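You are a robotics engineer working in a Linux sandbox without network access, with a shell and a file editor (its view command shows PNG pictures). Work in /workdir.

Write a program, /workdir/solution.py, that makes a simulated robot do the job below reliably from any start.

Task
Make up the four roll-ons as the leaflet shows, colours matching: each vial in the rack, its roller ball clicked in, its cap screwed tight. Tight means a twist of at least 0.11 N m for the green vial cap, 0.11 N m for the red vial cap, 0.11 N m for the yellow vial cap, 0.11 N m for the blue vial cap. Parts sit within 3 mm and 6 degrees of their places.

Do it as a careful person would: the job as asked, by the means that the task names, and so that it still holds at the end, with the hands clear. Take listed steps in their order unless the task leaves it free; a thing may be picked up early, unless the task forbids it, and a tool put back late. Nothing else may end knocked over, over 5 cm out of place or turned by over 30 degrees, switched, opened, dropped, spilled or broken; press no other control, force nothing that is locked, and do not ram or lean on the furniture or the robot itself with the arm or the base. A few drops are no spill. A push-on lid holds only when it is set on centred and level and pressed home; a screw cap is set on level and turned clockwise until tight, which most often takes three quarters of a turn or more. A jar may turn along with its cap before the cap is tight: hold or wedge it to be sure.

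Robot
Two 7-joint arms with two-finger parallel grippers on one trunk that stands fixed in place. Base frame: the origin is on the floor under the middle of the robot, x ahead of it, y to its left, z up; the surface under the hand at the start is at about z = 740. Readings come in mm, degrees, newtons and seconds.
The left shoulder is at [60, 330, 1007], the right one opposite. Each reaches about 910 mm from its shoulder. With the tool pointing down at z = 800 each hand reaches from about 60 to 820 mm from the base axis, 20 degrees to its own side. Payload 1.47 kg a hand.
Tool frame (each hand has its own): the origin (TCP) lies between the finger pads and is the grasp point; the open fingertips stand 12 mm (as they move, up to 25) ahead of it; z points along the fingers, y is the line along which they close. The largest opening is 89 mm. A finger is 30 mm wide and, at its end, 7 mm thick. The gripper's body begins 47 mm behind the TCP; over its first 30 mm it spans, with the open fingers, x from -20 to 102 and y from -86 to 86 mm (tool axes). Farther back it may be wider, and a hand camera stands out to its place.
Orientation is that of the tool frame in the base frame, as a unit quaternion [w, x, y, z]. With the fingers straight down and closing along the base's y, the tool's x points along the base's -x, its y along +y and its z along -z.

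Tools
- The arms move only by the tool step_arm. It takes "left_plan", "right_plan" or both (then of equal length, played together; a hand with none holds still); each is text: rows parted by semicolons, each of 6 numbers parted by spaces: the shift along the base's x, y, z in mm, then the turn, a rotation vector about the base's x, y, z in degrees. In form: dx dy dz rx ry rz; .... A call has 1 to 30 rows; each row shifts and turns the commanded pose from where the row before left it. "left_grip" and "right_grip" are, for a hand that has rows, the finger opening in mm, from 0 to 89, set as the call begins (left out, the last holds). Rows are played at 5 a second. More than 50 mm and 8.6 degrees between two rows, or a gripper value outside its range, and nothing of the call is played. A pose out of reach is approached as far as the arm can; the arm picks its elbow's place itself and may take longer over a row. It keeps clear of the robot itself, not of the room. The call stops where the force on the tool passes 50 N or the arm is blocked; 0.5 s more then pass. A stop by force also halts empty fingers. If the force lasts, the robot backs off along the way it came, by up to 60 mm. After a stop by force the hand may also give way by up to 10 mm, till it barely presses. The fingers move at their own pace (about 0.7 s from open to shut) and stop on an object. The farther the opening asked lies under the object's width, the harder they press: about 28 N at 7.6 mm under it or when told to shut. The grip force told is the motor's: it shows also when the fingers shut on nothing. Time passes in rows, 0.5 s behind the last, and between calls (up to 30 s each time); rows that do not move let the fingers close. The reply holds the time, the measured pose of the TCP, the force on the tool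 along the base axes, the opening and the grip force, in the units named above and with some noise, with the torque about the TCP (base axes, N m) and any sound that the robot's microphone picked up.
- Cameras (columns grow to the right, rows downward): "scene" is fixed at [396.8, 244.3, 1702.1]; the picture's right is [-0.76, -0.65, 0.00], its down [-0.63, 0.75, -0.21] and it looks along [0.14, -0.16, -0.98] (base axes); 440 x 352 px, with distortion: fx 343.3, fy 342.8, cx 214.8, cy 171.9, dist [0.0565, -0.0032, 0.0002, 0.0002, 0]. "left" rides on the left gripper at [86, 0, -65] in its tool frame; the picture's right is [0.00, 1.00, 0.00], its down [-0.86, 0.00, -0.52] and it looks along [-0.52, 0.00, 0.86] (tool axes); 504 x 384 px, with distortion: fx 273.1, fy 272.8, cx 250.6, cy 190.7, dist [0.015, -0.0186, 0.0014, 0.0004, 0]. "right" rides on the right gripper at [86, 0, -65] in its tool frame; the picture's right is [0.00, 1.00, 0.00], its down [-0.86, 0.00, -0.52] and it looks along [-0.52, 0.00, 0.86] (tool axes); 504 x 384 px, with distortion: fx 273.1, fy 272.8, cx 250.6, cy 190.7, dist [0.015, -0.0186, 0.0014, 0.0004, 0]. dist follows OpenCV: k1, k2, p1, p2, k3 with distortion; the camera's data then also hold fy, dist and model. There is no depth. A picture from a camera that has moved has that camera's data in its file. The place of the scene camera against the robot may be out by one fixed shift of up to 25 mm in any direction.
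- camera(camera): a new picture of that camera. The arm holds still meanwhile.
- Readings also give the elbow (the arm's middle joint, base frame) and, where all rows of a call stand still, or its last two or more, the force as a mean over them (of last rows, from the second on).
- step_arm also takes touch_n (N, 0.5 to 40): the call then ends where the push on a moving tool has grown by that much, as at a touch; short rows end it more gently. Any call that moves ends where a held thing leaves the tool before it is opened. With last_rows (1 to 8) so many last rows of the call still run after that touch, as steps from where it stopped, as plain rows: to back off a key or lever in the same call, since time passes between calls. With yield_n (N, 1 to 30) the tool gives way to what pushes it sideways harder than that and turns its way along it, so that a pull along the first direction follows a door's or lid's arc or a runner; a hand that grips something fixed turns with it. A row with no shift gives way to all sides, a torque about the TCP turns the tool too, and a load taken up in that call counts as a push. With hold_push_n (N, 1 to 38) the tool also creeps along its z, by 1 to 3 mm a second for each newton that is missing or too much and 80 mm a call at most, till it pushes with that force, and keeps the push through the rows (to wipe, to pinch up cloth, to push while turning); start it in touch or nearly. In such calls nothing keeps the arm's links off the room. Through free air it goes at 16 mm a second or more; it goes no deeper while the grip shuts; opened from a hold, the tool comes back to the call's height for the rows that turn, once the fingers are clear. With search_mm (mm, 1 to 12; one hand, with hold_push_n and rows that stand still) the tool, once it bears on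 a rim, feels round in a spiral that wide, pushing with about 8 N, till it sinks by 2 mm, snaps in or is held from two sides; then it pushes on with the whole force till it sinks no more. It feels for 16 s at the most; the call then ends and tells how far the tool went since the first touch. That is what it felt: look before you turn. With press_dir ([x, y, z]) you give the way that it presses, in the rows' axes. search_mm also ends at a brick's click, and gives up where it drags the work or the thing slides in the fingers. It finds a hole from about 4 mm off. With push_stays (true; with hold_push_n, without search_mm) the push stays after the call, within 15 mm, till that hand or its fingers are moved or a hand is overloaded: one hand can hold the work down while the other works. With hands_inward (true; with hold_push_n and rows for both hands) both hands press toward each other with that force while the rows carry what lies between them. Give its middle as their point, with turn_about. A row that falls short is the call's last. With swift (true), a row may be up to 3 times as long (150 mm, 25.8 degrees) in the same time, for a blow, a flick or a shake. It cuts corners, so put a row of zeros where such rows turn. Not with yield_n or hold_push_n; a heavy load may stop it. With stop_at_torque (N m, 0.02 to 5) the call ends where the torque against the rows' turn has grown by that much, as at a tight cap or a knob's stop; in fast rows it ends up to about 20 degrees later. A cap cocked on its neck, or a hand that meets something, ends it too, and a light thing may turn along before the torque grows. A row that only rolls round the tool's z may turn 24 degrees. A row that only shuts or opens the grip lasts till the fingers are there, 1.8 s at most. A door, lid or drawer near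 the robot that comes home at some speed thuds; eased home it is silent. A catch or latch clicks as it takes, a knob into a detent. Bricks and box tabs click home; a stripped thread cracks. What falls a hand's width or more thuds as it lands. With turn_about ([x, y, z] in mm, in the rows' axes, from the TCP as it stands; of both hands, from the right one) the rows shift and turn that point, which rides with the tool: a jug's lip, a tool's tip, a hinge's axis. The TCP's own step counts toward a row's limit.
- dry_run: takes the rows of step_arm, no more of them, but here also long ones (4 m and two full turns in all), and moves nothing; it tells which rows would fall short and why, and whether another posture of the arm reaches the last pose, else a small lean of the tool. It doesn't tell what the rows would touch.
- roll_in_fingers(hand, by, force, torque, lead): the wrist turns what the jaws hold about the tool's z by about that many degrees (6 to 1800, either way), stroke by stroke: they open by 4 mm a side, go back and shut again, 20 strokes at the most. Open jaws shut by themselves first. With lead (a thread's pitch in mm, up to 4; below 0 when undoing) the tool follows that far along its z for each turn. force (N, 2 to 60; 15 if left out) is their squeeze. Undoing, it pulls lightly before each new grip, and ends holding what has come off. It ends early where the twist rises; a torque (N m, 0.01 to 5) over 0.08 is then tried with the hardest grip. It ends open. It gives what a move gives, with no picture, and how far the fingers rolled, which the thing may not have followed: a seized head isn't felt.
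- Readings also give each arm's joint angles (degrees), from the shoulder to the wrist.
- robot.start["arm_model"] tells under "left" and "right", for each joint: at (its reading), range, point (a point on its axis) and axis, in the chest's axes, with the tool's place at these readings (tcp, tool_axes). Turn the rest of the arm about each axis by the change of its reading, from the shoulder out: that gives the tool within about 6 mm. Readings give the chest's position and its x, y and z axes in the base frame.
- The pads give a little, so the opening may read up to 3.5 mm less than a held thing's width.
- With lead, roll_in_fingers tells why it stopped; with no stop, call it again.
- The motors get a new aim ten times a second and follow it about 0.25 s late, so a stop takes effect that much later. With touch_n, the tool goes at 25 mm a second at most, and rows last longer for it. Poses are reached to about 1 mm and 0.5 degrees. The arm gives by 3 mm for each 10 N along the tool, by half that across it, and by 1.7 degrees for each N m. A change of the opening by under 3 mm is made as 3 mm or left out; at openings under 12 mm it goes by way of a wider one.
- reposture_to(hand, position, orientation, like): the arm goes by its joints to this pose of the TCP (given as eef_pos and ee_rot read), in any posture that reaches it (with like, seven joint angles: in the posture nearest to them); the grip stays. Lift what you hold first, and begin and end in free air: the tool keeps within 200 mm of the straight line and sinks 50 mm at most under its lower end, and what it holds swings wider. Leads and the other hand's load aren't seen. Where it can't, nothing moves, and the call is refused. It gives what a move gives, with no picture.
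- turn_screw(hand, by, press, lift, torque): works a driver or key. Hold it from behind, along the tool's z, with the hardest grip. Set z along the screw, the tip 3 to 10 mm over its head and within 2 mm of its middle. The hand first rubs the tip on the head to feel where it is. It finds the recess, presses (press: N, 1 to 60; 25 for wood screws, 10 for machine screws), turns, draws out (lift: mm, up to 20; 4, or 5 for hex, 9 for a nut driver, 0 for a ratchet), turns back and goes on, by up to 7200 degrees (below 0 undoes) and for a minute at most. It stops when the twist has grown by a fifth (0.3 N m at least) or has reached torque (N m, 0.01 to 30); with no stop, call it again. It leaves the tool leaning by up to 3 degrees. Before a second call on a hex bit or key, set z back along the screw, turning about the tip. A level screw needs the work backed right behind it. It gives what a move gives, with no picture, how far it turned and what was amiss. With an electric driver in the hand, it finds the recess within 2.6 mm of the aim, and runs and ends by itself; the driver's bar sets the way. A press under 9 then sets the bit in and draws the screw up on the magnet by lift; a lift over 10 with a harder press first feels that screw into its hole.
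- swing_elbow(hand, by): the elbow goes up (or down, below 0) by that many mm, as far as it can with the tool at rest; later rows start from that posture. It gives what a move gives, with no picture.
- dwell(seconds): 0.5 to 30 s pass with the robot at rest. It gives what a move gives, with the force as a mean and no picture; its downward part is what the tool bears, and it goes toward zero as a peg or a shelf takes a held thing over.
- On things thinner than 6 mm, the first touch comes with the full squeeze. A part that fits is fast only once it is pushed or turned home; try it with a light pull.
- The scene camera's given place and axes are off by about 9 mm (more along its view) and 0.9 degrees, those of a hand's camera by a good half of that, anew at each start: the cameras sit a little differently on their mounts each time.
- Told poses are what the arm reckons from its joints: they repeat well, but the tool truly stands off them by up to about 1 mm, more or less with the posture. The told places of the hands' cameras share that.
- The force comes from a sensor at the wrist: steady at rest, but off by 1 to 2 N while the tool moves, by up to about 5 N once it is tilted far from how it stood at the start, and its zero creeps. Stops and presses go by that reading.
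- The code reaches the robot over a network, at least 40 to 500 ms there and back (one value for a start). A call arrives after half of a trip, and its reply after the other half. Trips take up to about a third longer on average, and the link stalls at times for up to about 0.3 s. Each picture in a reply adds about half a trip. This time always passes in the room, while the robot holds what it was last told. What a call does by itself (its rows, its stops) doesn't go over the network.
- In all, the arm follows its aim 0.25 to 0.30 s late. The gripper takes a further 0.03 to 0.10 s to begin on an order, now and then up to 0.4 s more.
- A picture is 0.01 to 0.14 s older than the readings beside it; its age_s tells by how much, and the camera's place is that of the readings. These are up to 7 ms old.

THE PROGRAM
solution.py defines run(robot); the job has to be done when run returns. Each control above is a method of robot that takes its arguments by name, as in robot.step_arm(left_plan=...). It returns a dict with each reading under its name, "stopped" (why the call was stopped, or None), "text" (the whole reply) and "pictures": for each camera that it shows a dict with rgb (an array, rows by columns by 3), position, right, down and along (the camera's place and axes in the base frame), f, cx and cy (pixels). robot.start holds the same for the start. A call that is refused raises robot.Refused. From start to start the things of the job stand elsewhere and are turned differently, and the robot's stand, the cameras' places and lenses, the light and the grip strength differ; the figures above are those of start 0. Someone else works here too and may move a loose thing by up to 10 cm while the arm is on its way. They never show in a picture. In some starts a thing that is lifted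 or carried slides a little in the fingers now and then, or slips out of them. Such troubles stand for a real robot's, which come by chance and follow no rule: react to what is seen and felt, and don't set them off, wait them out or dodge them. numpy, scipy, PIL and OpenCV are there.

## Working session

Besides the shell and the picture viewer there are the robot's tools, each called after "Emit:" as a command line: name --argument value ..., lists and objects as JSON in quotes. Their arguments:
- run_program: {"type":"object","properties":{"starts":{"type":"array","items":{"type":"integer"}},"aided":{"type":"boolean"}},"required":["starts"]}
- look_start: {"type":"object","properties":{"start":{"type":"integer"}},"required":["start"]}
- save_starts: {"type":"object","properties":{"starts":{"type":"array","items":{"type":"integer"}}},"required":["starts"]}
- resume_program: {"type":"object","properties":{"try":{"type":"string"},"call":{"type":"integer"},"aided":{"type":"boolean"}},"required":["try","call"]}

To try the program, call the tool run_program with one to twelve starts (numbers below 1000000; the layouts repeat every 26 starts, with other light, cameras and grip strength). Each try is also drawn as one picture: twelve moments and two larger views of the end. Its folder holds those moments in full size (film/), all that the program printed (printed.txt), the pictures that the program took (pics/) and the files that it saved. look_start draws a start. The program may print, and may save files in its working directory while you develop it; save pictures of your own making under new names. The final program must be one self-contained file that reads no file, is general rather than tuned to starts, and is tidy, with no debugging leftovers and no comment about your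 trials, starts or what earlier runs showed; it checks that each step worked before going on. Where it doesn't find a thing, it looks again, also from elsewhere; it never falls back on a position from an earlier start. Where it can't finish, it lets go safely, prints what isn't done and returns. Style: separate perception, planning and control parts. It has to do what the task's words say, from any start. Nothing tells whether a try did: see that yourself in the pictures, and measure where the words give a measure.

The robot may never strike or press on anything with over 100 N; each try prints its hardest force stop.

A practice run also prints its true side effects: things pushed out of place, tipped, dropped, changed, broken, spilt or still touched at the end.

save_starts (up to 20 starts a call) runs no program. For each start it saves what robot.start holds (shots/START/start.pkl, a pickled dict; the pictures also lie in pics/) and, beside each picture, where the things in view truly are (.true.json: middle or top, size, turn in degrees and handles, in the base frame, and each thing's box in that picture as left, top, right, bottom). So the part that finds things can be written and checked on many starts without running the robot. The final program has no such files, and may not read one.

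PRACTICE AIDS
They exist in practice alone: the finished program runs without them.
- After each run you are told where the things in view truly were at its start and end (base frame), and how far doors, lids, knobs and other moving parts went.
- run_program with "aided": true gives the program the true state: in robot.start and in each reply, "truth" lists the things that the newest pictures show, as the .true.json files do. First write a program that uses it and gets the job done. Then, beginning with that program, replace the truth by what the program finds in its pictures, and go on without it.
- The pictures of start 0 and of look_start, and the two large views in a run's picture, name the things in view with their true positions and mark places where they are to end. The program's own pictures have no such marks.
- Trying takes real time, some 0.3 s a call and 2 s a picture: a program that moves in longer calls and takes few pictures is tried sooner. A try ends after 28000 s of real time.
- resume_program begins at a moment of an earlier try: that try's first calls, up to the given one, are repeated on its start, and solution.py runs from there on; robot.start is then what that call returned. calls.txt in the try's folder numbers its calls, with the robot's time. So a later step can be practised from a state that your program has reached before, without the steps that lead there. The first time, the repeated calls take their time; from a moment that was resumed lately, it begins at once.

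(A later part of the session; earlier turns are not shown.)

```bash
cd /workdir && wc -l src/*.py && cat src/k_job.py
```

```text
   110 src/a_geometry.py
   163 src/b_models.py
   128 src/c_vision.py
   189 src/d_fixtures.py
   282 src/e_parts.py
   112 src/e_track.py
   113 src/f_arm.py
   121 src/g_world.py
   148 src/h_motion.py
   295 src/i_transfer.py
   104 src/j_control.py
   451 src/k_job.py
  2216 total


# ======================================================================================
# Control: free moves and looking
# ======================================================================================

PARKING = {"left": hand_pose((330, 340, 1070)), "right": hand_pose((330, -300, 1070))}


class Pilot:
    """Takes the arms through free air. One of them works while the other is parked."""

    def __init__(self, control, world):
        self.control, self.world, self.working = control, world, None
        self.planner = Planner(world, control.arms, {hand: control.joints(hand) for hand in HANDS})

    def go(self, hand, postures, costs, part=None, grasp=None):
        mover = self.planner.mover(hand, self.control.gap(hand), part, grasp)
        self.control.follow(hand, mover.cheapest_route(self.control.joints(hand), postures, costs)[0])

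    def park_both(self):
        for hand in HANDS:
            self.go(hand, *self.planner.mover(hand, OPEN).postures([PARKING[hand]]))
            self.planner.resting[hand] = self.control.joints(hand)

    def take_over(self, hand):
        if self.working not in (None, hand):
            self.go(self.working, self.planner.resting[self.working][None], np.zeros(1))
        self.working = hand

    def hands_for(self, point):
        """Both hands, the one that suits a point better first."""
        bias = {"left": 90, "right": -90, None: 0}[self.working]
        return HANDS if point[1] + bias > 0 else HANDS[::-1]

    def aim_camera(self, hand, target, reach, merit):
        route = self.planner.mover(hand, OPEN).viewpoint(self.control.joints(hand), target, reach, merit)
        self.take_over(hand)
        if self.control.gap(hand) < OPEN - 5:
            self.control.set_grip(hand, OPEN)
        self.control.follow(hand, route)


class Inspector:
    """Takes pictures where they are needed, and enters what they show into the world."""

    SURE = {VIAL: 0.5, ROLLER: 0.3, CAP: 0.25}      # direction cues that settle a part's way round

    def __init__(self, control, world, pilot):
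        self.control, self.world, self.pilot = control, world, pilot
        self.mounts = {hand: CAMERA_MOUNT for hand in HANDS}

    def view(self, hand):
        return self.control.view(hand, self.mounts)

    def look(self, target, reach, earlier=(), liking=lambda tool, sight: 0, hands=None):
        """A view of a target, from another direction than the earlier ones."""
        def merit(tool, sight):
            apart = min([angle_between(sight, view.camera[:3, 2]) for view in earlier] + [45])
            return 300 * apart / 45 + liking(tool, sight)

        *others, last = hands or self.pilot.hands_for(target)
        for hand in others:
            with contextlib.suppress(Setback):
                self.pilot.aim_camera(hand, target, reach, merit)
                return self.view(hand)
        self.pilot.aim_camera(last, target, reach, merit)
        return self.view(last)

    def look_around(self, target, reach, count=2, **options):
        views = []
        for _ in range(count):
            views.append(self.look(target, reach, views, **options))
        return views

    def calibration_views(self, hand):
        views = []

        def variety(tool, sight):
            turned = [np.linalg.norm(rotation_between(view.tool, tool)) for view in views]
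            tilted = [angle_between(view.tool[:3, 2], tool[:3, 2]) for view in views]
            return 4 * min(turned + [70]) + 6 * min(tilted + [25])

        for _ in range(5):
            views.append(self.look(self.world.rack[:3, 3], 240, liking=variety, hands=[hand]))
        return views

    def overview(self, attempt):
        """Views from high up of the table before the robot, from other places at each attempt."""
        return [self.look(np.array([580, side * (100 + 60 * attempt), TABLE_Z]), 420, hands=[hand])
                for hand, side in zip(HANDS, (1, -1))]

    def survey(self, views):
        """Finds the large things, calibrates the cameras on them and finds the parts; tells whether that worked."""
        world = self.world
        self.mounts.update({hand: CAMERA_MOUNT for hand in HANDS})
        world.board = find_board(views)
        world.rack = None if world.board is None else find_rack(views, world.board)
        if world.rack is None:
            return False
        near, wide = [], list(views)
        for hand, side in zip(HANDS, (1, -1)):
            near += self.calibration_views(hand)
            wide += self.look_around(apply(world.board, (10, side * 240, 0)), 360, hands=[hand])
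            wide.append(self.look(apply(world.board, (100, side * 70, 0)), 300, hands=[hand]))
        poses = calibrate(wide + near, world.board)
        if poses is None:
            return False
        world.rack, world.board = poses[RACK], poses[BOARD]
        world.leaflet = find_leaflet(wide, world.board)
        if world.leaflet is None:
            return False
        detect(wide + near, world)
        return True

    def search(self, part):
        """Looks for a part: where it was last seen, then over the board, then around it."""
        places = [apply(self.world.board, (x, y, 0)) for x, ys in (
            (70, (0, 200, -200)), (-90, (-200, 0, 200)), (0, (400, -400)), (-280, (-280, 0, 280))) for y in ys]
        if part.last_seen is not None:
            last = np.append(part.last_seen[:2], BOARD_Z)
            places = [last] + sorted(places, key=lambda place: distance(place, last))
        for place in places:
            with contextlib.suppress(Setback):
                detect(self.look_around(place, 280, 3), self.world)
            if part.pose is not None:
                return
        raise Setback(f"the {part} is nowhere to be seen")

    def inspect(self, part):
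        """Finds a loose part's exact pose from close by."""
        def liking(tool, sight):
            end_on = abs(sight @ part.pose[:3, 2])
            return 200 * ramp(end_on, 0.3, 0.7) if part.kind is CAP else 200 * ramp(end_on, 0.6, 0.3)

        if part.pose is None:
            self.search(part)
        views = [self.look(part.middle, 205, liking=liking)]
        while len(views) < 5:
            views.append(self.look(part.middle, 205, views, liking))
            cue = track_part(views, self.world, part)
            if cue is None:
                part.lose()
                raise Setback(f"the {part} is not where it was")
            if cue > self.SURE[part.kind]:
                break
        track_neighbours(views, self.world, part)
        detect(views, self.world)

    def inspect_rack(self):
        """Finds the exact poses of the rack and of what stands in it; tells how high each top part stands."""
        world = self.world

        def liking(tool, sight):
            return 200 * ramp(sight @ world.rack[:3, 1], -0.3, 0.1)        # the labels are to show

        for reach in (240, 240, 340):
            before = world.rack
            views = self.look_around(apply(before, 25 * Z), reach, liking=liking)
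            if track_rack(views, world) and distance(world.rack[:3, 3], before[:3, 3]) < 30:
                return {world.stack(colour)[-1]: track_roll_on(views, world, colour)
                        for colour in COLOURS if world.stack(colour)}
        raise Setback("the rack is not where it was")


# ======================================================================================
# Control: handling the parts
# ======================================================================================

CAP_GRASP_HEIGHT = 39.5     # of the TCP over the lower end of a cap that is screwed down
TWIST = 0.16                # N m: what the caps are tightened to, well above the 0.11 asked for
HARDEST_PRESS = 47.0


class Handler:
    """Picks the parts up and fits them, checking each step by sight, touch or sound."""

    def __init__(self, control, world, pilot, inspector):
        self.control, self.world, self.pilot, self.inspector = control, world, pilot, inspector
        self.planner = pilot.planner
        self.part = self.grasp = None       # what the working hand holds, and the tool's pose in its frame
        self.source = None                  # the approach by which that was picked up
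        self.top = None                     # while the hand is on an approach: where it is free again

    @property
    def hand(self):
        return self.pilot.working

    @property
    def tool(self):
        return self.control.tool(self.hand)

    def enter(self, hand, approach, postures=None):
        """Goes to the top of an approach."""
        self.pilot.take_over(hand)
        if self.part is None:
            self.control.set_grip(hand, approach.opening)
        self.pilot.go(hand, *(postures or self.planner.postures(hand, approach)), self.part, self.grasp)
        self.top = approach.path[0]
        self.check_hold()

    def lower(self, goal, way_out, gently, beyond=0.0):
        """Lowers the tool to a goal, gently at the last; tells whether it touched something."""
        ready = shift(gently * way_out) @ goal
        if self.control.move(self.hand, ready, stride=10, touch_n=7):
            return True
        self.control.settle(self.hand, ready)
        return bool(self.control.move_by(self.hand, -(gently + beyond) * way_out, stride=1.5, touch_n=4))

    def height_over(self, goal, way_out):
        return (self.tool[:3, 3] - goal[:3, 3]) @ way_out

    def withdraw(self):
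        if self.top is not None:
            top, self.top = self.top, None
            self.control.move(self.hand, top, stride=12)
            self.check_hold()

    def check_hold(self):
        """Keeps a held part's pose up to date, and notices when it has slipped out."""
        if self.part is not None:
            part, part.pose = self.part, self.tool @ inverse(self.grasp)
            if self.control.gap(self.hand) < 6:
                self.part = self.grasp = None
                part.lose()
                raise Setback(f"the {part} slipped out of the fingers")

    def release(self):
        self.check_hold()
        self.control.set_grip(self.hand, self.control.gap(self.hand) + RELEASE)
        self.part = self.grasp = None
        self.withdraw()

    def pick_up(self, part, transfer):
        approach, known = transfer.pick, part.pose
        self.enter(transfer.hand, approach)
        seen = glance_at(self.inspector.view(self.hand), self.world, part)
        if seen is None:
            part.lose()
            raise Setback(f"the {part} has been moved")
        grasp = inverse(known) @ approach.path[-1]
        goal, part.pose = seen @ grasp, seen
        self.lower(goal, approach.way_out, 18)
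        part.failed += (goal,)
        if self.height_over(goal, approach.way_out) > 2.5:
            raise Setback(f"the fingers met something on their way to the {part}")
        grasp = shift(inverse(seen)[:3, :3] @ approach.way_out * self.height_over(goal, approach.way_out)) @ grasp
        self.control.set_grip(self.hand, 0)
        if self.control.gap(self.hand) < 6:
            self.control.set_grip(self.hand, approach.opening)
            raise Setback(f"the fingers missed the {part}")
        self.part, self.grasp, self.source = part, grasp, approach
        self.withdraw()
        part.failed = ()

    def check_grasp(self):
        """Looks at how the part sits in the fingers, and takes a small slide into account."""
        part = self.part
        slide = slide_in_fingers(self.inspector.view(self.hand), self.world, part)
        if slide is not None and slide >= 2:
            part.pose = shift(-slide * upward(self.tool)) @ part.pose
            self.grasp = inverse(part.pose) @ self.tool
        if (slide is None or slide > 8 or firmness(part.kind, self.grasp) < 0.3
                or abs(self.control.gap(self.hand) - part.kind.width) > 2):
            raise Setback(f"the {part} does not sit in the fingers as it should")

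    def put_down(self, goals=()):
        """Lays the held part down: at one of the goals, at another free spot, or where it came from."""
        part, hand, planner = self.part, self.hand, self.planner
        goals = itertools.chain(goals, *(planner.stopovers(part, standing) for standing in (False, True)))
        ways = filter(None, (planner.best(hand, planner.set_downs(part, self.grasp, goal)) for goal in goals))
        for approach, _ in itertools.chain(itertools.islice(ways, 3), [(self.source, 0)]):
            with contextlib.suppress(NoWay):
                self.enter(hand, approach)
                self.lower(approach.path[-1], approach.way_out, 20, beyond=1.0)
                self.release()
                part.pose = at_rest(part.kind, part.pose, self.world)
                return
        self.let_go()

    def let_go(self):
        """The last resort: lowers the held part straight down until it bears on something, and leaves it there."""
        part, self.top = self.part, self.tool
        self.control.move_by(self.hand, (TABLE_Z - part.middle[2]) * Z, stride=5, touch_n=4)
        self.release()
        part.lose()

    def fit_in(self):
        """Takes the held part home: a vial into its pocket, a roller into its neck, a cap onto it."""
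        part, hand, kind = self.part, self.hand, self.part.kind
        self.check_grasp()
        way = self.planner.best(hand, self.planner.homecomings(part, self.grasp))
        if way is None:
            raise Setback(f"the {part} cannot go home in this grasp")
        approach, planned = way[0], self.grasp
        self.enter(hand, approach)
        if not labels_match([self.inspector.view(hand)], self.world):
            raise Setback("the rack has been moved")
        self.check_grasp()
        way_out = approach.way_out
        goal = shift(kind.proud * way_out) @ approach.path[-1] @ inverse(planned) @ self.grasp
        self.control.sounds.clear()
        touched = self.lower(goal, way_out, kind.entry - kind.proud + 5, beyond=4.0)
        if touched and self.height_over(goal, way_out) > 2.5:
            self.control.move(hand, self.control.aims[hand], hold_push_n=10, search_mm=5, press_dir=(-way_out).tolist())
        self.check_hold()
        if not touched or abs(self.height_over(goal, way_out)) > 3:
            raise Setback(f"the {part} did not go into its place")
        part.fast = kind is VIAL or (kind is ROLLER and self.press_home(way_out))
        self.release()
        part.seated = True
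        part.pose = self.world.seat(part) @ shift(kind.proud * (not part.fast) * Z)

    def press_home(self, way_out):
        """Presses ever harder, giving way sideways, until a snap is heard; tells whether it was."""
        start, unloaded = self.control.aims[self.hand], self.control.force(self.hand)
        for _ in range(30):
            force = self.control.force(self.hand) - unloaded
            push = force @ way_out
            if "snap" in self.control.sounds or push > HARDEST_PRESS:
                break
            step = 0.3 * (force - push * way_out) - np.interp(push, (35, 45), (3.0, 1.5)) * way_out
            if self.control.move_by(self.hand, step, rest=1):
                break
        self.control.move(self.hand, start)
        return "snap" in self.control.sounds

    def get_over(self, part, height, gaps):
        """Goes to the top of an approach along a seated part's axis; tells that approach."""
        hand, approach, *postures = self.planner.overhead(part, height, gaps)
        self.enter(hand, approach, postures)
        if not labels_match([self.inspector.view(hand)], self.world):
            raise Setback("the rack has been moved")
        return approach

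    def click_in(self, roller):
        """Presses a roller that sits in its vial home with the fingertips."""
        approach = self.get_over(roller, ROLLER.length + fingertip(0), (0,))
        goal, way_out = approach.path[-1], approach.way_out
        self.control.sounds.clear()
        if self.lower(goal, way_out, 8, beyond=4.0) and abs(self.height_over(goal, way_out)) < 3:
            roller.fast = self.press_home(way_out)
        self.withdraw()
        if not roller.fast:
            raise Setback(f"the {roller} did not click in")

    def screw_down(self, cap):
        approach = self.get_over(cap, CAP_GRASP_HEIGHT - CAP.proud, (CAP.width + 12, CAP.width))
        if self.lower(approach.path[-1], approach.way_out, 25):
            raise Setback(f"the fingers met something on their way to the {cap}")
        for _ in range(2):
            rolled, stopped = self.control.roll(self.hand, 720, force=15, torque=TWIST, lead=THREAD_LEAD)
            if stopped:
                break
        cap.fast = "torque asked for" in (stopped or "")
        self.top = shift(approach.path[0][:3, 3] - approach.path[-1][:3, 3]) @ self.tool
        self.withdraw()
        if not cap.fast:
            raise Setback(f"the {cap} did not get tight")

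    def recover(self):
        """Gets the working hand free and empty."""
        for last_resort in (False, False, True, True):
            with contextlib.suppress(Setback):
                self.withdraw()
                self.check_hold()
                if self.part is not None:
                    self.let_go() if last_resort else self.put_down()
                return


# ======================================================================================
# The job
# ======================================================================================

class Job:
    PATIENCE = 8        # attempts at each part

    def __init__(self, robot):
        self.control, self.world = Control(robot), World()
        self.pilot = Pilot(self.control, self.world)
        self.inspector = Inspector(self.control, self.world, self.pilot)
        self.handler = Handler(self.control, self.world, self.pilot, self.inspector)
        self.attempts = dict.fromkeys(self.world.parts.values(), 0)
        self.rack_checked = False

    def get_to_know(self):
        pictures = self.control.robot.start["pictures"]
        views = [self.control.view(hand, self.inspector.mounts, pictures[hand]) for hand in HANDS]
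        self.world.board = find_board(views)
        self.pilot.park_both()
        for attempt in range(4):
            with contextlib.suppress(Setback):
                if self.inspector.survey(self.inspector.overview(attempt) if attempt else views):
                    return
        raise Setback("the board, the rack and the leaflet could not be made out")

    def next_part(self):
        """The next part in the leaflet's order: all vials, then all rollers, then all caps."""
        parts = self.world.parts
        due = [part for (kind, colour), part in parts.items() if not part.done and self.attempts[part] < self.PATIENCE
               and all(parts[below, colour].done for below in KINDS[:KINDS.index(kind)])]
        return min(due, key=lambda part: (KINDS.index(part.kind), self.attempts[part]), default=None)

    def check_rack(self):
        """Looks at what stands in the rack; a part is done only if it is seen in its place."""
        for part, excess in self.inspector.inspect_rack().items():
            if excess is None or excess > 6:
                part.lose()
            else:
                part.fast &= excess < 3.5
                part.done = part.fast
        self.rack_checked = True

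    def work_on(self, part):
        if not self.rack_checked:
            self.check_rack()
        if not part.seated:
            self.inspector.inspect(part)
            transfer = self.pilot.planner.transfer(part)
            self.handler.pick_up(part, transfer)
            if transfer.stopover is not None:
                self.handler.put_down([transfer.stopover])
                return
            self.handler.fit_in()
            self.check_rack()
        if part.seated and not part.fast:
            (self.handler.screw_down if part.kind is CAP else self.handler.click_in)(part)
            self.check_rack()

    def run(self):
        self.get_to_know()
        while (part := self.next_part()) is not None:
            self.attempts[part] += 1
            try:
                self.work_on(part)
            except Setback as setback:
                print(f"Setback: {setback}.")
                self.rack_checked = False
                self.handler.recover()
        self.pilot.take_over(None)


def run(robot):
    job = Job(robot)
    try:
        job.run()
    except Setback as setback:
        print(f"Stopped: {setback}.")
    left = [str(part) for part in job.world.parts.values() if not part.done]
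    print(f"Not done: {', '.join(left)}." if left else "All four roll-ons are made up.")
```

```bash
cd /workdir && cat src/j_control.py src/h_motion.py
```

```text
# ======================================================================================
# Control
# ======================================================================================

class Control:
    """The robot's calls, with its latest readings and the pose that each hand was told."""

    def __init__(self, robot):
        self.robot, self.readings = robot, robot.start
        self.aims = {hand: self.tool(hand) for hand in HANDS}
        self.sounds = []
        chest = pose_of(np.transpose(robot.start["chest axes"]), robot.start["chest position"])
        self.arms = {hand: Arm(robot.start["arm_model"][hand], chest) for hand in HANDS}

    def tool(self, hand):
        axes = Rotation.from_quat(np.roll(self.readings[f"{hand}_ee_rot"], -1)).as_matrix()
        return pose_of(axes, self.readings[f"{hand}_eef_pos"])

    def joints(self, hand):
        return np.array(self.readings[f"{hand}_joint angles"], float)

    def gap(self, hand):
        return float(self.readings[f"{hand}_finger_gap"])

    def force(self, hand):
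        return np.array(self.readings.get(f"{hand}_mean force", self.readings[f"{hand}_ft_force"]), float)

    def moment(self, hand):
        return np.array(self.readings[f"{hand}_moment"], float)

    def call(self, name, **arguments):
        try:
            self.readings = getattr(self.robot, name)(**arguments)
        except self.robot.Refused as refusal:
            raise Setback(f"{name} was refused: {refusal}") from refusal
        if self.readings.get("heard"):
            self.sounds.append(str(self.readings["heard"]))
        return self.readings["stopped"]

    def view(self, hand, mounts, picture=None):
        picture = picture or self.robot.camera(camera=hand)["pictures"][hand]
        axes = frame(picture["along"], picture["down"])[:3, :3] @ CAMERA_MOUNT[:3, :3].T
        return View(picture, hand, pose_of(axes, self.tool(hand)[:3, 3]), self.gap(hand), mounts)

    def move(self, hand, goal, stride=30.0, sweep=7.0, rest=0, grip=None, **options):
        """A straight move, in rows of at most a stride and a sweep; tells why it stopped, if so."""
        start = self.aims[hand]
        change = np.append(goal[:3, 3] - start[:3, 3], rotation_between(start, goal))
        rows = max(np.linalg.norm(change[:3]) / stride, np.linalg.norm(change[3:]) / sweep)
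        rows = int(np.clip(np.ceil(rows), 1, 30 - rest))
        plan = [change / rows] * rows + [np.zeros(6)] * rest
        options[f"{hand}_plan"] = "; ".join(" ".join(f"{value:.3f}" for value in row) for row in plan)
        if grip is not None:
            options[f"{hand}_grip"] = float(grip)
        stopped = self.call("step_arm", **options)
        short = "out of reach" in self.readings["text"] and distance(self.tool(hand)[:3, 3], goal[:3, 3]) > 2
        self.aims[hand] = self.tool(hand) if stopped or short or "hold_push_n" in options else goal
        if short and not stopped:
            raise Setback(f"the {hand} hand fell short of its goal")
        return stopped

    def move_by(self, hand, vector, **options):
        return self.move(hand, shift(vector) @ self.aims[hand], **options)

    def set_grip(self, hand, gap):
        self.move(hand, self.aims[hand], grip=gap)

    def settle(self, hand, goal, tolerance=0.45):
        """Takes out the small error that is left after a move."""
        for _ in range(3):
            tool = self.tool(hand)
            error, tilt = goal[:3, 3] - tool[:3, 3], rotation_between(tool, goal)
            if np.linalg.norm(error) < tolerance and np.linalg.norm(tilt) < 0.6:
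                return
            self.move(hand, shift(error) @ turn(tilt, self.aims[hand][:3, 3]) @ self.aims[hand], rest=1)

    def roll(self, hand, angle, **options):
        """Turns what the fingers hold; tells how far they rolled and why they stopped, if so."""
        stopped = self.call("roll_in_fingers", hand=hand, by=angle, **options)
        self.aims[hand] = self.tool(hand)
        return abs(float(self.readings["fingers rolled"])), stopped

    def follow(self, hand, route):
        for joints in route:
            self.reposture(hand, joints)

    def reposture(self, hand, joints, splits=2):
        goal = self.arms[hand].forward(joints)[0]
        try:
            stopped = self.call("reposture_to", hand=hand, position=goal[:3, 3].tolist(), like=joints.tolist(),
                                orientation=np.roll(Rotation.from_matrix(goal[:3, :3]).as_quat(), 1).tolist())
        except Setback:
            if not splits:
                raise
            for stop in ((self.joints(hand) + joints) / 2, joints):
                self.reposture(hand, stop, splits - 1)
            return
        self.aims[hand] = self.tool(hand) if stopped else goal
        if stopped:
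            raise Setback(f"the {hand} arm was stopped: {stopped}")
        if np.abs(self.joints(hand) - joints).max() > 40:
            raise Setback(f"the {hand} arm took another posture")


# ======================================================================================
# Planning: postures, routes and viewpoints
# ======================================================================================

class Setback(Exception):
    """A step did not go as planned; the job looks again and tries anew."""


class NoWay(Setback):
    """Nothing has moved, for want of a free way."""


def travel(start, postures):
    """A cost, in degrees, of moving between postures."""
    change = np.abs(postures - start) * (1, 1.3, 1, 1.3, 0.7, 0.7, 0.4)
    return change.max(axis=-1) + 0.2 * change.sum(axis=-1)


def placed_spheres(pose, spheres):
    return np.column_stack([apply(pose, spheres[:, :3]), spheres[:, 3]])


class Mover:
    """Plans the free moves of one arm among solids, with its fingers at one opening."""

    MARGIN = 14.0       # kept at the ends of a free move; it grows toward the middle

    def __init__(self, arm, solids, gap, load=None):
        self.arm, self.solids = arm, solids
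        self.hand = gripper_spheres(round(gap), coarse=True)
        if load is not None:
            self.hand = np.vstack([self.hand, load])

    def hand_clearance(self, tools):
        return clearance(self.solids, apply_each(tools, self.hand[:, :3]), self.hand[:, 3])

    def arm_clearance(self, postures):
        links = self.arm.links(postures)
        column = Solid(shift(self.arm.shoulder - 120 * Z), np.array([70.0, 70, 170]), True)
        return np.minimum(clearance(self.solids, links, Arm.LINK_RADII),
                          np.min(column.distances(links[..., 8:, :]) - 90, axis=-1))

    def clearance(self, postures):
        return np.minimum(self.arm_clearance(postures), self.hand_clearance(self.arm.forward(postures)[0]))

    def postures(self, path):
        """Postures at the first pose from which the arm can follow a path, and their costs."""
        first = self.arm.postures(path[0])[::2]
        joints, costs = first, np.zeros(len(first))
        for step, pose in enumerate(path):
            if not len(first):
                break
            miss = 0.0
            if step:
                joints, miss = self.arm.follow(joints, pose)
            room = self.arm_clearance(joints)
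            costs = np.maximum(costs, self.arm.strain(joints) + 3 * np.maximum(45 - room, 0)
                               + 1.5 * np.maximum(travel(first, joints) - 30, 0))
            good = (room > self.MARGIN) & (miss < 1) & (self.arm.room(joints) > -5) & (joints[:, 3] > 33)
            first, joints, costs = first[good], joints[good], costs[good]
        return first, costs

    def is_free(self, chain):
        """Whether the straight joint moves through a chain of postures keep clear."""
        way = np.vstack([np.linspace(a, b, int(np.abs(b - a).max() / 3) + 2)
                         for a, b in itertools.pairwise(chain)])
        room = self.clearance(way)
        gone = np.minimum(*(np.abs(way - end).max(axis=1) for end in (way[0], way[-1])))
        needed = np.interp(gone, (0, 25), (min(self.MARGIN, room[0], room[-1]) - 3, 2 * self.MARGIN))
        return bool(np.all(room > needed))

    def raised(self, joints):
        """A nearby posture with the tool higher and a little nearer to the shoulder."""
        tool = self.arm.forward(joints)[0]
        inward = unit((self.arm.shoulder - tool[:3, 3]) * (1, 1, 0))
        rise = np.clip(1030 - tool[2, 3], 0, 130)
        for pull in (0.0, 0.5, 1.2):
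            found, miss = self.arm.follow(joints[None], shift(rise * (Z + pull * inward)) @ tool)
            if miss[0] < 5 and self.arm.room(found)[0] > 0 and found[0, 3] > 36:
                return found[0]
        return joints

    def route(self, start, goal):
        """A chain of postures from start to goal, or None."""
        first, last = self.raised(start), self.raised(goal)
        for vias in ([], [first], [last], [first, last]):
            if self.is_free([start, *vias, goal]):
                return self.legs([start, *vias, goal])
        noise = np.random.default_rng(0).normal(size=(400, 7)) * np.linspace(8, 45, 400)[:, None]
        vias = (first + last) / 2 + noise
        vias = vias[(self.arm.room(vias) > 0) & (vias[:, 3] > 36)]
        vias = vias[self.clearance(vias) > 3 * self.MARGIN] if len(vias) else vias
        for via in vias[:40]:
            for chain in ([start, via, goal], [start, first, via, last, goal]):
                if self.is_free(chain):
                    return self.legs(chain)
        return None

    def legs(self, chain):
        """The chain cut up until the tool runs nearly straight on each leg."""
        stops = []
        for start, end in itertools.pairwise(chain):
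            tools = self.arm.forward(np.linspace(start, end, 13))[0][:, :3, 3]
            astray = np.linalg.norm(tools - np.linspace(tools[0], tools[-1], 13), axis=1).max()
            sunk = min(tools[0, 2], tools[-1, 2]) - tools[:, 2].min()
            if astray > 110 or sunk > 30:
                stops += self.legs([start, (start + end) / 2, end])
            elif np.abs(end - start).max() > 0.2:
                stops.append(end)
        return stops

    def cheapest_route(self, start, postures, costs):
        """The route to the cheapest of these postures that has one, and that posture's number."""
        for index in np.argsort(costs + travel(start, postures))[:6]:
            route = self.route(start, postures[index])
            if route is not None:
                return route, index
        raise NoWay("there is no free way for the arm")

    def viewpoint(self, start, target, reach, merit, pitches=(-25, -12, 0, 15)):
        """A route to a pose whose camera looks at the target; merit(tool, sight) lowers the cost."""
        options = []
        for yaw, pitch, far in itertools.product(range(0, 360, 20), pitches, (1.0, 1.3)):
            tool = hand_pose((0, 0, 0), yaw, pitch)
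            camera = tool @ CAMERA_MOUNT
            tool = shift(target - far * reach * camera[:3, 2] - camera[:3, 3]) @ tool
            options.append((tool, camera[:3, 2], far))
        tools = np.array([tool for tool, _, _ in options])
        room = self.hand_clearance(tools)
        steps = np.linspace(25, 0.7 * reach, 10)[:, None]
        sights = np.array([target - steps * sight for _, sight, _ in options])
        in_sight = clearance(self.solids[1:], sights, np.zeros(1))      # the first is the table
        ranked = []
        for (tool, sight, far), hand_room, sight_room in zip(options, room, in_sight):
            postures = self.arm.postures(tool)[::2] if hand_room > 1.3 * self.MARGIN else []
            if len(postures):
                cost = 400 * (far - 1) + 300 * ramp(sight_room, 13, 0) - merit(tool, sight)
                ranked.append((cost + np.min(travel(start, postures) + self.arm.strain(postures)), cost, tool))
        found, costs = [np.zeros((0, 7))], [np.zeros(0)]
        for _, cost, tool in sorted(ranked, key=lambda entry: entry[0]):
            postures, strains = self.postures([tool])
            found.append(postures)
            costs.append(strains + cost)
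            if sum(len(p) > 0 for p in found) >= 6:
                break
        return self.cheapest_route(start, np.vstack(found), np.concatenate(costs))[0]
```

```bash
cd /workdir && cat src/b_models.py src/e_track.py src/g_world.py
```

```text
# ======================================================================================
# What is known of the kit and of the gripper
# ======================================================================================

HANDS = ("left", "right")
COLOURS = ("green", "red", "yellow", "blue")        # in the order of the rack's pockets

TABLE_Z = 740.0
BOARD_SIZE = np.array([260.0, 580.0, 8.0])          # its frame lies in the middle of its top
BOARD_Z = TABLE_Z + BOARD_SIZE[2]
SOCKETS = [(85.0, y, 5.0) for y in (-75.0, -25.0, 25.0, 75.0)]      # low rings on the board
LEAFLET_WIDTH, LEAFLET_SLOPE, LEAFLET_LEAN = 420.0, 297.0, 27.0     # frame: middle of its foot
RACK_SIZE = np.array([210.0, 80.0, 34.0])           # its frame lies in the middle of its top
POCKET_X = dict(zip(COLOURS, (-75.0, -25.0, 25.0, 75.0)))
POCKET_Y, POCKET_DEPTH = 10.0, 23.0
LABEL_Y, LABEL_SIZE = -24.0, (44.0, 22.0)

PAINT, GLASS, WHITE, PLAIN = 1, 2, 3, 0             # what a surface of a part looks like


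@dataclass(frozen=True)
class Segment:
    """A slice of a part along its axis: round, or square with the radius as half its side."""
    low: float
    high: float
    radius: float
    look: int
    square: bool = False
    top_radius: float = None

    def outline(self):
        angles = np.radians(np.arange(45, 405, 90 if self.square else 15))
        ring = np.column_stack([np.cos(angles), np.sin(angles)]) * (2 ** 0.5 if self.square else 1)
        ends = ((self.radius, self.low), (self.top_radius or self.radius, self.high))
        return np.vstack([np.column_stack([r * ring, np.full(len(ring), z)]) for r, z in ends])


@dataclass(frozen=True)
class Kind:
    name: str
    length: float
    radius: float
    painted_middle: float
    seat_height: float      # of its lower end above the vial's foot, when it is home
    segments: tuple
    hold: tuple = None      # the stretch of its axis that the pads can hold
    lowest_pad: float = 0   # how far down a pad may reach if the part is to go home in that grasp
    firm_length: float = 0  # so much of the stretch between the pads makes a firm grasp
    entry: float = 0        # how far above home it meets the rack or what it goes onto
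    proud: float = 0        # how far above home it rests until it is clicked in or screwed down

    @property
    def width(self):
        return 2 * self.radius

    @property
    def square(self):
        return self.segments[0].square

    @property
    def painted_area(self):
        return sum(2 * s.radius * (s.high - s.low) for s in self.segments if s.look == PAINT)

    @property
    def bulk(self):
        """Low end, high end, radius and squareness of each stretch of one thickness."""
        groups = itertools.groupby(self.segments, lambda segment: (segment.radius, segment.square))
        return [(same[0].low, same[-1].high, *shape) for shape, group in groups for same in [list(group)]]

    @property
    def spheres(self):
        """Spheres along the axis that fill the part: rows of x, y, z and radius."""
        heights = np.linspace(self.radius, self.length - self.radius, 5)
        return np.array([(0, 0, z, self.radius) for z in heights])


VIAL = Kind(
    "vial", length=72.0, radius=12.0, painted_middle=33.5, seat_height=0.0,
    segments=(Segment(0, 14, 12, GLASS, True), Segment(14, 53, 12, PAINT, True),
              Segment(53, 57, 12, GLASS, True), Segment(57, 72, 8.5, GLASS)),
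    hold=(0, 57), lowest_pad=30.0, firm_length=20.0, entry=POCKET_DEPTH)
ROLLER = Kind(
    "roller ball", length=24.0, radius=7.5, painted_middle=14.0, seat_height=63.5,
    segments=(Segment(0, 9, 5, WHITE), Segment(9, 19, 7.5, PAINT), Segment(19, 23.5, 5.5, PLAIN, top_radius=3.5)),
    hold=(9, 19), lowest_pad=11.5, firm_length=6.0, entry=8.5, proud=1.0)
CAP = Kind(
    "cap", length=35.0, radius=12.0, painted_middle=17.5, seat_height=58.0,
    segments=(Segment(0, 33, 12, PAINT), Segment(33, 35, 12, PAINT, top_radius=10.5)),
    hold=(0, 33), lowest_pad=5.0, firm_length=22.0, entry=29.5, proud=5.0)
KINDS = (VIAL, ROLLER, CAP)
THREAD_LEAD = 2.5


@functools.cache
def roll_on(top, proud=0.0):
    """What shows above the rack of a roll-on that is made up as far as one kind of part."""
    height = top.seat_height + proud
    bare = height if top is CAP else VIAL.length
    segments = [replace(s, low=max(s.low, POCKET_DEPTH), high=min(s.high, bare))
                for s in VIAL.segments if s.high > POCKET_DEPTH]
    segments += [replace(s, low=s.low + height, high=s.high + height)
                 for s in top.segments if top is not VIAL and s.look != WHITE]
    return Kind("roll-on", VIAL.length, VIAL.radius, 55.0, 0.0, tuple(segments))


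OPEN = 89.0
PAD_HALF_WIDTH = 15.0
CAMERA_MOUNT = frame((-0.5173, 0, 0.8558), (-0.8558, 0, -0.5173), (86.26, 0, -64.65))


def fingertip(gap):
    """How far the fingertips stand ahead of the TCP at this opening."""
    return float(np.interp(gap, (0, 15, 24, 30, 40, 55, 70, 89),
                           (24.6, 25.5, 25.4, 25.1, 24.3, 22.4, 19.1, 12.6)))


def upward(tool):
    """The direction nearest to straight up in which the fingers can slide off a part."""
    return unit(Z - tool[2, 1] * tool[:3, 1])


@functools.cache
def gripper_spheres(gap, coarse=False):
    """Spheres that cover the gripper at an opening: rows of x, y, z and radius, in its frame."""
    tip, half = fingertip(gap), gap / 2
    knuckle = np.array([0, half + 10, tip - 50, 18])
    joint = np.array([0, np.interp(gap, (0, 24, 50, 89), (38, 50, 61, 73)),
                      np.interp(gap, (0, 24, 50, 89), (-43, -47, -52, -68)), 20])
    side = [knuckle, joint, (knuckle + joint) / 2, (0, 12, -71, 27), (0, 36, -71, 27),
            (0, 14, -100, 33), (0, 28, -100, 33), (0, 14, -130, 40), (-46, 15, -102, 26)]
    if coarse:
        side += [(x, half + 4, tip - back, 10) for x in (-8, 8) for back in (8, 26)]
    else:
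        side += [(x, half + 3.5, tip - back, 3.5) for x in np.linspace(-12.5, 12.5, 7)
                 for back in (3.5, 7.5, 12, 18, 25, 33)]
        side += [(x, half + 7, tip - back, 6.5) for x in (-5, 5) for back in (16, 23, 30, 37)]
    side = np.array(side, float)
    return np.vstack([side, side * (1, -1, 1, 1), (93, 0, -83, 32), (55, 0, -105, 18)])


@dataclass(eq=False)
class Part:
    kind: Kind
    colour: str
    pose: np.ndarray = None         # None while it is not known
    seated: bool = False            # in its pocket or on its vial
    fast: bool = False              # clicked in or screwed tight
    done: bool = False              # seen to be in its place
    failed: tuple = ()              # tool poses at which it could not be grasped
    last_seen: np.ndarray = None    # where its middle was before it went missing

    def __str__(self):
        return f"{self.colour} {self.kind.name}"

    @property
    def middle(self):
        return apply(self.pose, self.kind.length / 2 * Z)

    def lose(self):
        self.last_seen, self.pose, self.failed = self.middle, None, ()
        self.seated = self.fast = self.done = False


# ======================================================================================
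# Perception: keeping track of what is known
# ======================================================================================

def outlines(parts):
    return [solid.corners() for part in parts for solid in solids_of(part)]


def labels_match(views, world):
    """Whether the rack's labels, as far as they can be seen, are where they are thought to be."""
    inner = np.array([(x, LABEL_Y + y, 0.4) for x in np.linspace(-18, 18, 7) for y in (-8, 8)])
    hits = []
    for view in views:
        hidden = view.fingers(4) | view.silhouette(outlines(world.known()), 3)
        for colour, x in POCKET_X.items():
            pixels = view.project(apply(world.rack, inner + x * X))
            hits += list(look_up(view.masks[colour], pixels)[view.contains(pixels) & ~look_up(hidden, pixels)])
    return len(hits) < 16 or np.mean(hits) > 0.4


def track_rack(views, world):
    """Fits the rack anew, also where it has been moved; tells whether that worked."""
    reaches = (5, 3, 2, 2)
    if not labels_match(views[-1:], world):
        rough, reaches = find_rack(views, world.board), (12, 8) + reaches
        if rough is None:
            return False
        world.move_rack(rough)
    pose, agreeing = fit_fixture(views, RACK, world.rack, reaches, outlines(world.known()))
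    if agreeing < 45 * len(views):
        return False
    world.move_rack(pose)
    return all(labels_match([view], world) for view in views)


def fit_roll_on(views, world, colour, top, proud=0.0):
    """How a roll-on that is made up so far leans in its pocket: the evidence and the vial's pose."""
    stack = world.stack(colour)
    foot = world.seat(stack[0])
    evidence = gather(views, world, roll_on(top, proud), colour, apply(foot, 55 * Z), stack)
    return evidence, fit(evidence, foot, [], 1.5 * foot[:3, :2].T, foot[:3, 3], stiffness=6.0)


def track_roll_on(views, world, colour):
    """Fits a roll-on anew; tells by how much its top part stands too high, or None if it is not there."""
    stack = world.stack(colour)
    top = stack[-1]
    proud = 0.0 if top.fast else top.kind.proud
    evidence, pose = fit_roll_on(views, world, colour, top.kind, proud)
    if len(stack) > 1:
        if total_score(evidence, pose) < total_score(*fit_roll_on(views, world, colour, stack[-2].kind)):
            return None
    elif (agreement(evidence, pose) or 1) < 0.4:
        return None
    for part in stack:
        part.pose = pose @ shift((part.kind.seat_height + proud * (part is top)) * Z)
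    if top.kind is VIAL:
        return (fit(evidence, pose, [3 * pose[:3, 2]], 1.5 * pose[:3, :2].T)[:3, 3] - pose[:3, 3]) @ pose[:3, 2]
    heights = np.arange(-3.0, 10.0, 1.5)
    scores = [total_score(*fit_roll_on(views, world, colour, top.kind, proud + height)) for height in heights]
    return heights[np.argmax(scores)]


def track_part(views, world, part):
    """Fits a loose part anew; tells how sure its way round is, or None if it is not there."""
    evidence = gather(views, world, part.kind, part.colour, part.middle, [part], slack=12)
    pose, cue = refine(evidence, part.pose, world)
    matches = [match for piece in evidence for match in [agreement([piece], pose)] if match is not None]
    if not matches and len(views) < 3:
        return 0.0
    if not matches or min(matches) < 0.3 or np.mean(matches) < 0.5:
        return None
    part.pose = pose
    return cue


def track_neighbours(views, world, part):
    """Fits the loose parts near a part anew, and takes note of any that have gone from their places."""
    for other in world.known([part]):
        telling = [] if other.seated else telling_views(views, world, other.middle)
        if len(telling) < 2:
            continue
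        evidence = gather(telling, world, other.kind, other.colour, other.middle, [other])
        match = agreement(evidence, other.pose)
        if match is not None and match < 0.15:
            other.lose()
        elif match is not None and distance(other.middle, part.middle) < 90:
            pose = refine(evidence, other.pose, world)[0]
            if (agreement(evidence, pose) or 0) > match:
                other.pose = pose


def glance_at(view, world, part):
    """Where one view shows a part that lies as it was known to, but for a slide; None if it is not there."""
    evidence = gather([view], world, part.kind, part.colour, part.middle, [part])
    spins = [4 * Z] * int(part.kind is VIAL)
    pose = fit(evidence, part.pose, [1.5 * X, 1.5 * Y], spins, stiffness=4.0)
    match = agreement(evidence, pose)
    if match is None:
        return part.pose
    return pose if match > 0.45 and distance(pose[:3, 3], part.pose[:3, 3]) < 6 else None


def slide_in_fingers(view, world, part):
    """How far the hand's own camera shows a held part to have slid down; None if it does not show it."""
    evidence = gather([view], world, part.kind, part.colour, part.middle, [part], shaded=part.kind is ROLLER)
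    slides = np.arange(-4.0, 12.1, 0.5)
    poses = [shift(-slide * upward(view.tool)) @ part.pose for slide in slides]
    best = np.argmax([total_score(evidence, pose) - 2 * abs(slide) for slide, pose in zip(slides, poses)])
    return slides[best] if (agreement(evidence, poses[best]) or 0) > 0.3 else None


# ======================================================================================
# Planning: what stands where
# ======================================================================================

@dataclass
class Solid:
    """A box or a cylinder about its pose's z, grown on all sides by a skin."""
    pose: np.ndarray
    half: np.ndarray
    round: bool = False
    skin: float = 0.0

    def distances(self, points):
        local = np.abs((points - self.pose[:3, 3]) @ self.pose[:3, :3])
        if self.round:
            local = np.stack([np.hypot(local[..., 0], local[..., 1]), local[..., 2]], axis=-1)
        excess = local - (self.half[1:] if self.round else self.half)
        outside = np.sqrt(np.sum(np.maximum(excess, 0) ** 2, axis=-1))
        return outside + np.minimum(excess.max(axis=-1), 0) - self.skin

    def corners(self):
        return apply(self.pose, Segment(-1, 1, 1, PLAIN, not self.round).outline() * self.half)

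    def may_hide(self, point, eye):
        """Whether the solid may stand between an eye and a point."""
        away = self.distances(point + np.eye(3)) - self.distances(point - np.eye(3))
        return unit(away) @ (eye - point) + self.distances(point) < 0


def block(pose, low, high):
    low, high = np.array(low, float), np.array(high, float)
    return Solid(pose @ shift((low + high) / 2), (high - low) / 2)


def clearance(solids, centres, radii, enough=60.0):
    """The least distance, up to what is enough, between each set of spheres and the solids."""
    least = np.full(centres.shape[:-2], enough)
    points = centres.reshape(-1, 3)
    middle = (points.min(axis=0) + points.max(axis=0)) / 2
    reach = distance(points.max(axis=0), middle) + np.max(radii) + enough
    for solid in solids:
        if solid.distances(middle) < reach:
            least = np.minimum(least, np.min(solid.distances(centres) - radii, axis=-1))
    return least


def solids_of(part):
    return [Solid(part.pose @ shift((low + high) / 2 * Z), np.array([radius, radius, (high - low) / 2]), not square)
            for low, high, radius, square in part.kind.bulk]


class World:
    """What has been seen so far."""

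    def __init__(self):
        self.board = self.leaflet = self.rack = None
        self.parts = {(kind, colour): Part(kind, colour) for kind in KINDS for colour in COLOURS}

    def known(self, without=()):
        return [part for part in self.parts.values() if part.pose is not None and part not in without]

    def seat(self, part):
        """The pose in which a part is to end."""
        if part.kind is VIAL:
            return self.rack @ shift((POCKET_X[part.colour], POCKET_Y, -POCKET_DEPTH))
        return self.parts[VIAL, part.colour].pose @ shift(part.kind.seat_height * Z)

    def stack(self, colour):
        """The seated parts of one roll-on, from the bottom up."""
        return [self.parts[kind, colour] for kind in KINDS if self.parts[kind, colour].seated]

    def move_rack(self, pose):
        for part in self.known():
            if part.seated:
                part.pose = pose @ inverse(self.rack) @ part.pose
        self.rack = pose

    def ground(self, points):
        """The height of the rack, board or table under points."""
        height = TABLE_Z
        for pose, size in ((self.board, BOARD_SIZE), (self.rack, RACK_SIZE)):
            local = apply(inverse(pose), points)
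            height = np.where(np.all(np.abs(local[..., :2]) < size[:2] / 2, axis=-1),
                              apply(pose, local * (1, 1, 0))[..., 2], height)
        return height

    def ground_solids(self, cover=0.0):
        """The table, raised by a cover for whatever may stand on it, and the board."""
        solids = [block(shift(TABLE_Z * Z), (-2000, -2000, -200), (2000, 2000, cover))]
        if self.board is not None:
            solids.append(Solid(self.board @ shift(-BOARD_SIZE[2] / 2 * Z), BOARD_SIZE / 2))
        return solids

    def rack_solids(self):
        return [] if self.rack is None else [Solid(self.rack @ shift(-RACK_SIZE[2] / 2 * Z), RACK_SIZE / 2)]

    def fixtures(self):
        """The large things on the table and the bounds of the work place."""
        if self.board is None:
            return []
        spot = shift(np.append(self.board[:2, 3], TABLE_Z))
        leaflet, width = self.leaflet, LEAFLET_WIDTH / 2 + 3
        if leaflet is None:
            leaflet, width = self.board @ shift((BOARD_SIZE[0] / 2 + 20, 0, -BOARD_SIZE[2])), width + 110
        return self.rack_solids() + [
            block(leaflet @ LEAFLET_FACE, (-LEAFLET_SLOPE / 2 - 40, -width, -60), (LEAFLET_SLOPE / 2 + 5, width, 0)),
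            block(spot, (-2000, -900, 0), (2000, -590, 2000)),      # side wall
            block(spot, (330, -2000, 0), (700, 2000, 2000)),        # back wall
            block(spot, (-90, 540, 0), (400, 1500, 155)),           # sideboard
            block(spot, (40, -600, 0), (300, -435, 100)),           # the corner with the laundry
            *(Solid(self.board @ shift(socket), np.array([10.0, 10, 5]), True) for socket in SOCKETS)]

    def obstacles(self, without=()):
        return self.fixtures() + [solid for part in self.known(without) for solid in solids_of(part)]

    def may_hold_a_part(self, points):
        """Whether points lie over the table near the board, and in none of the large things."""
        near = np.all(np.abs(apply(inverse(self.board), points)) < (420, 560, 110), axis=-1)
        return near & (clearance(self.ground_solids() + self.fixtures(), points[..., None, :], 0) > 3)
```

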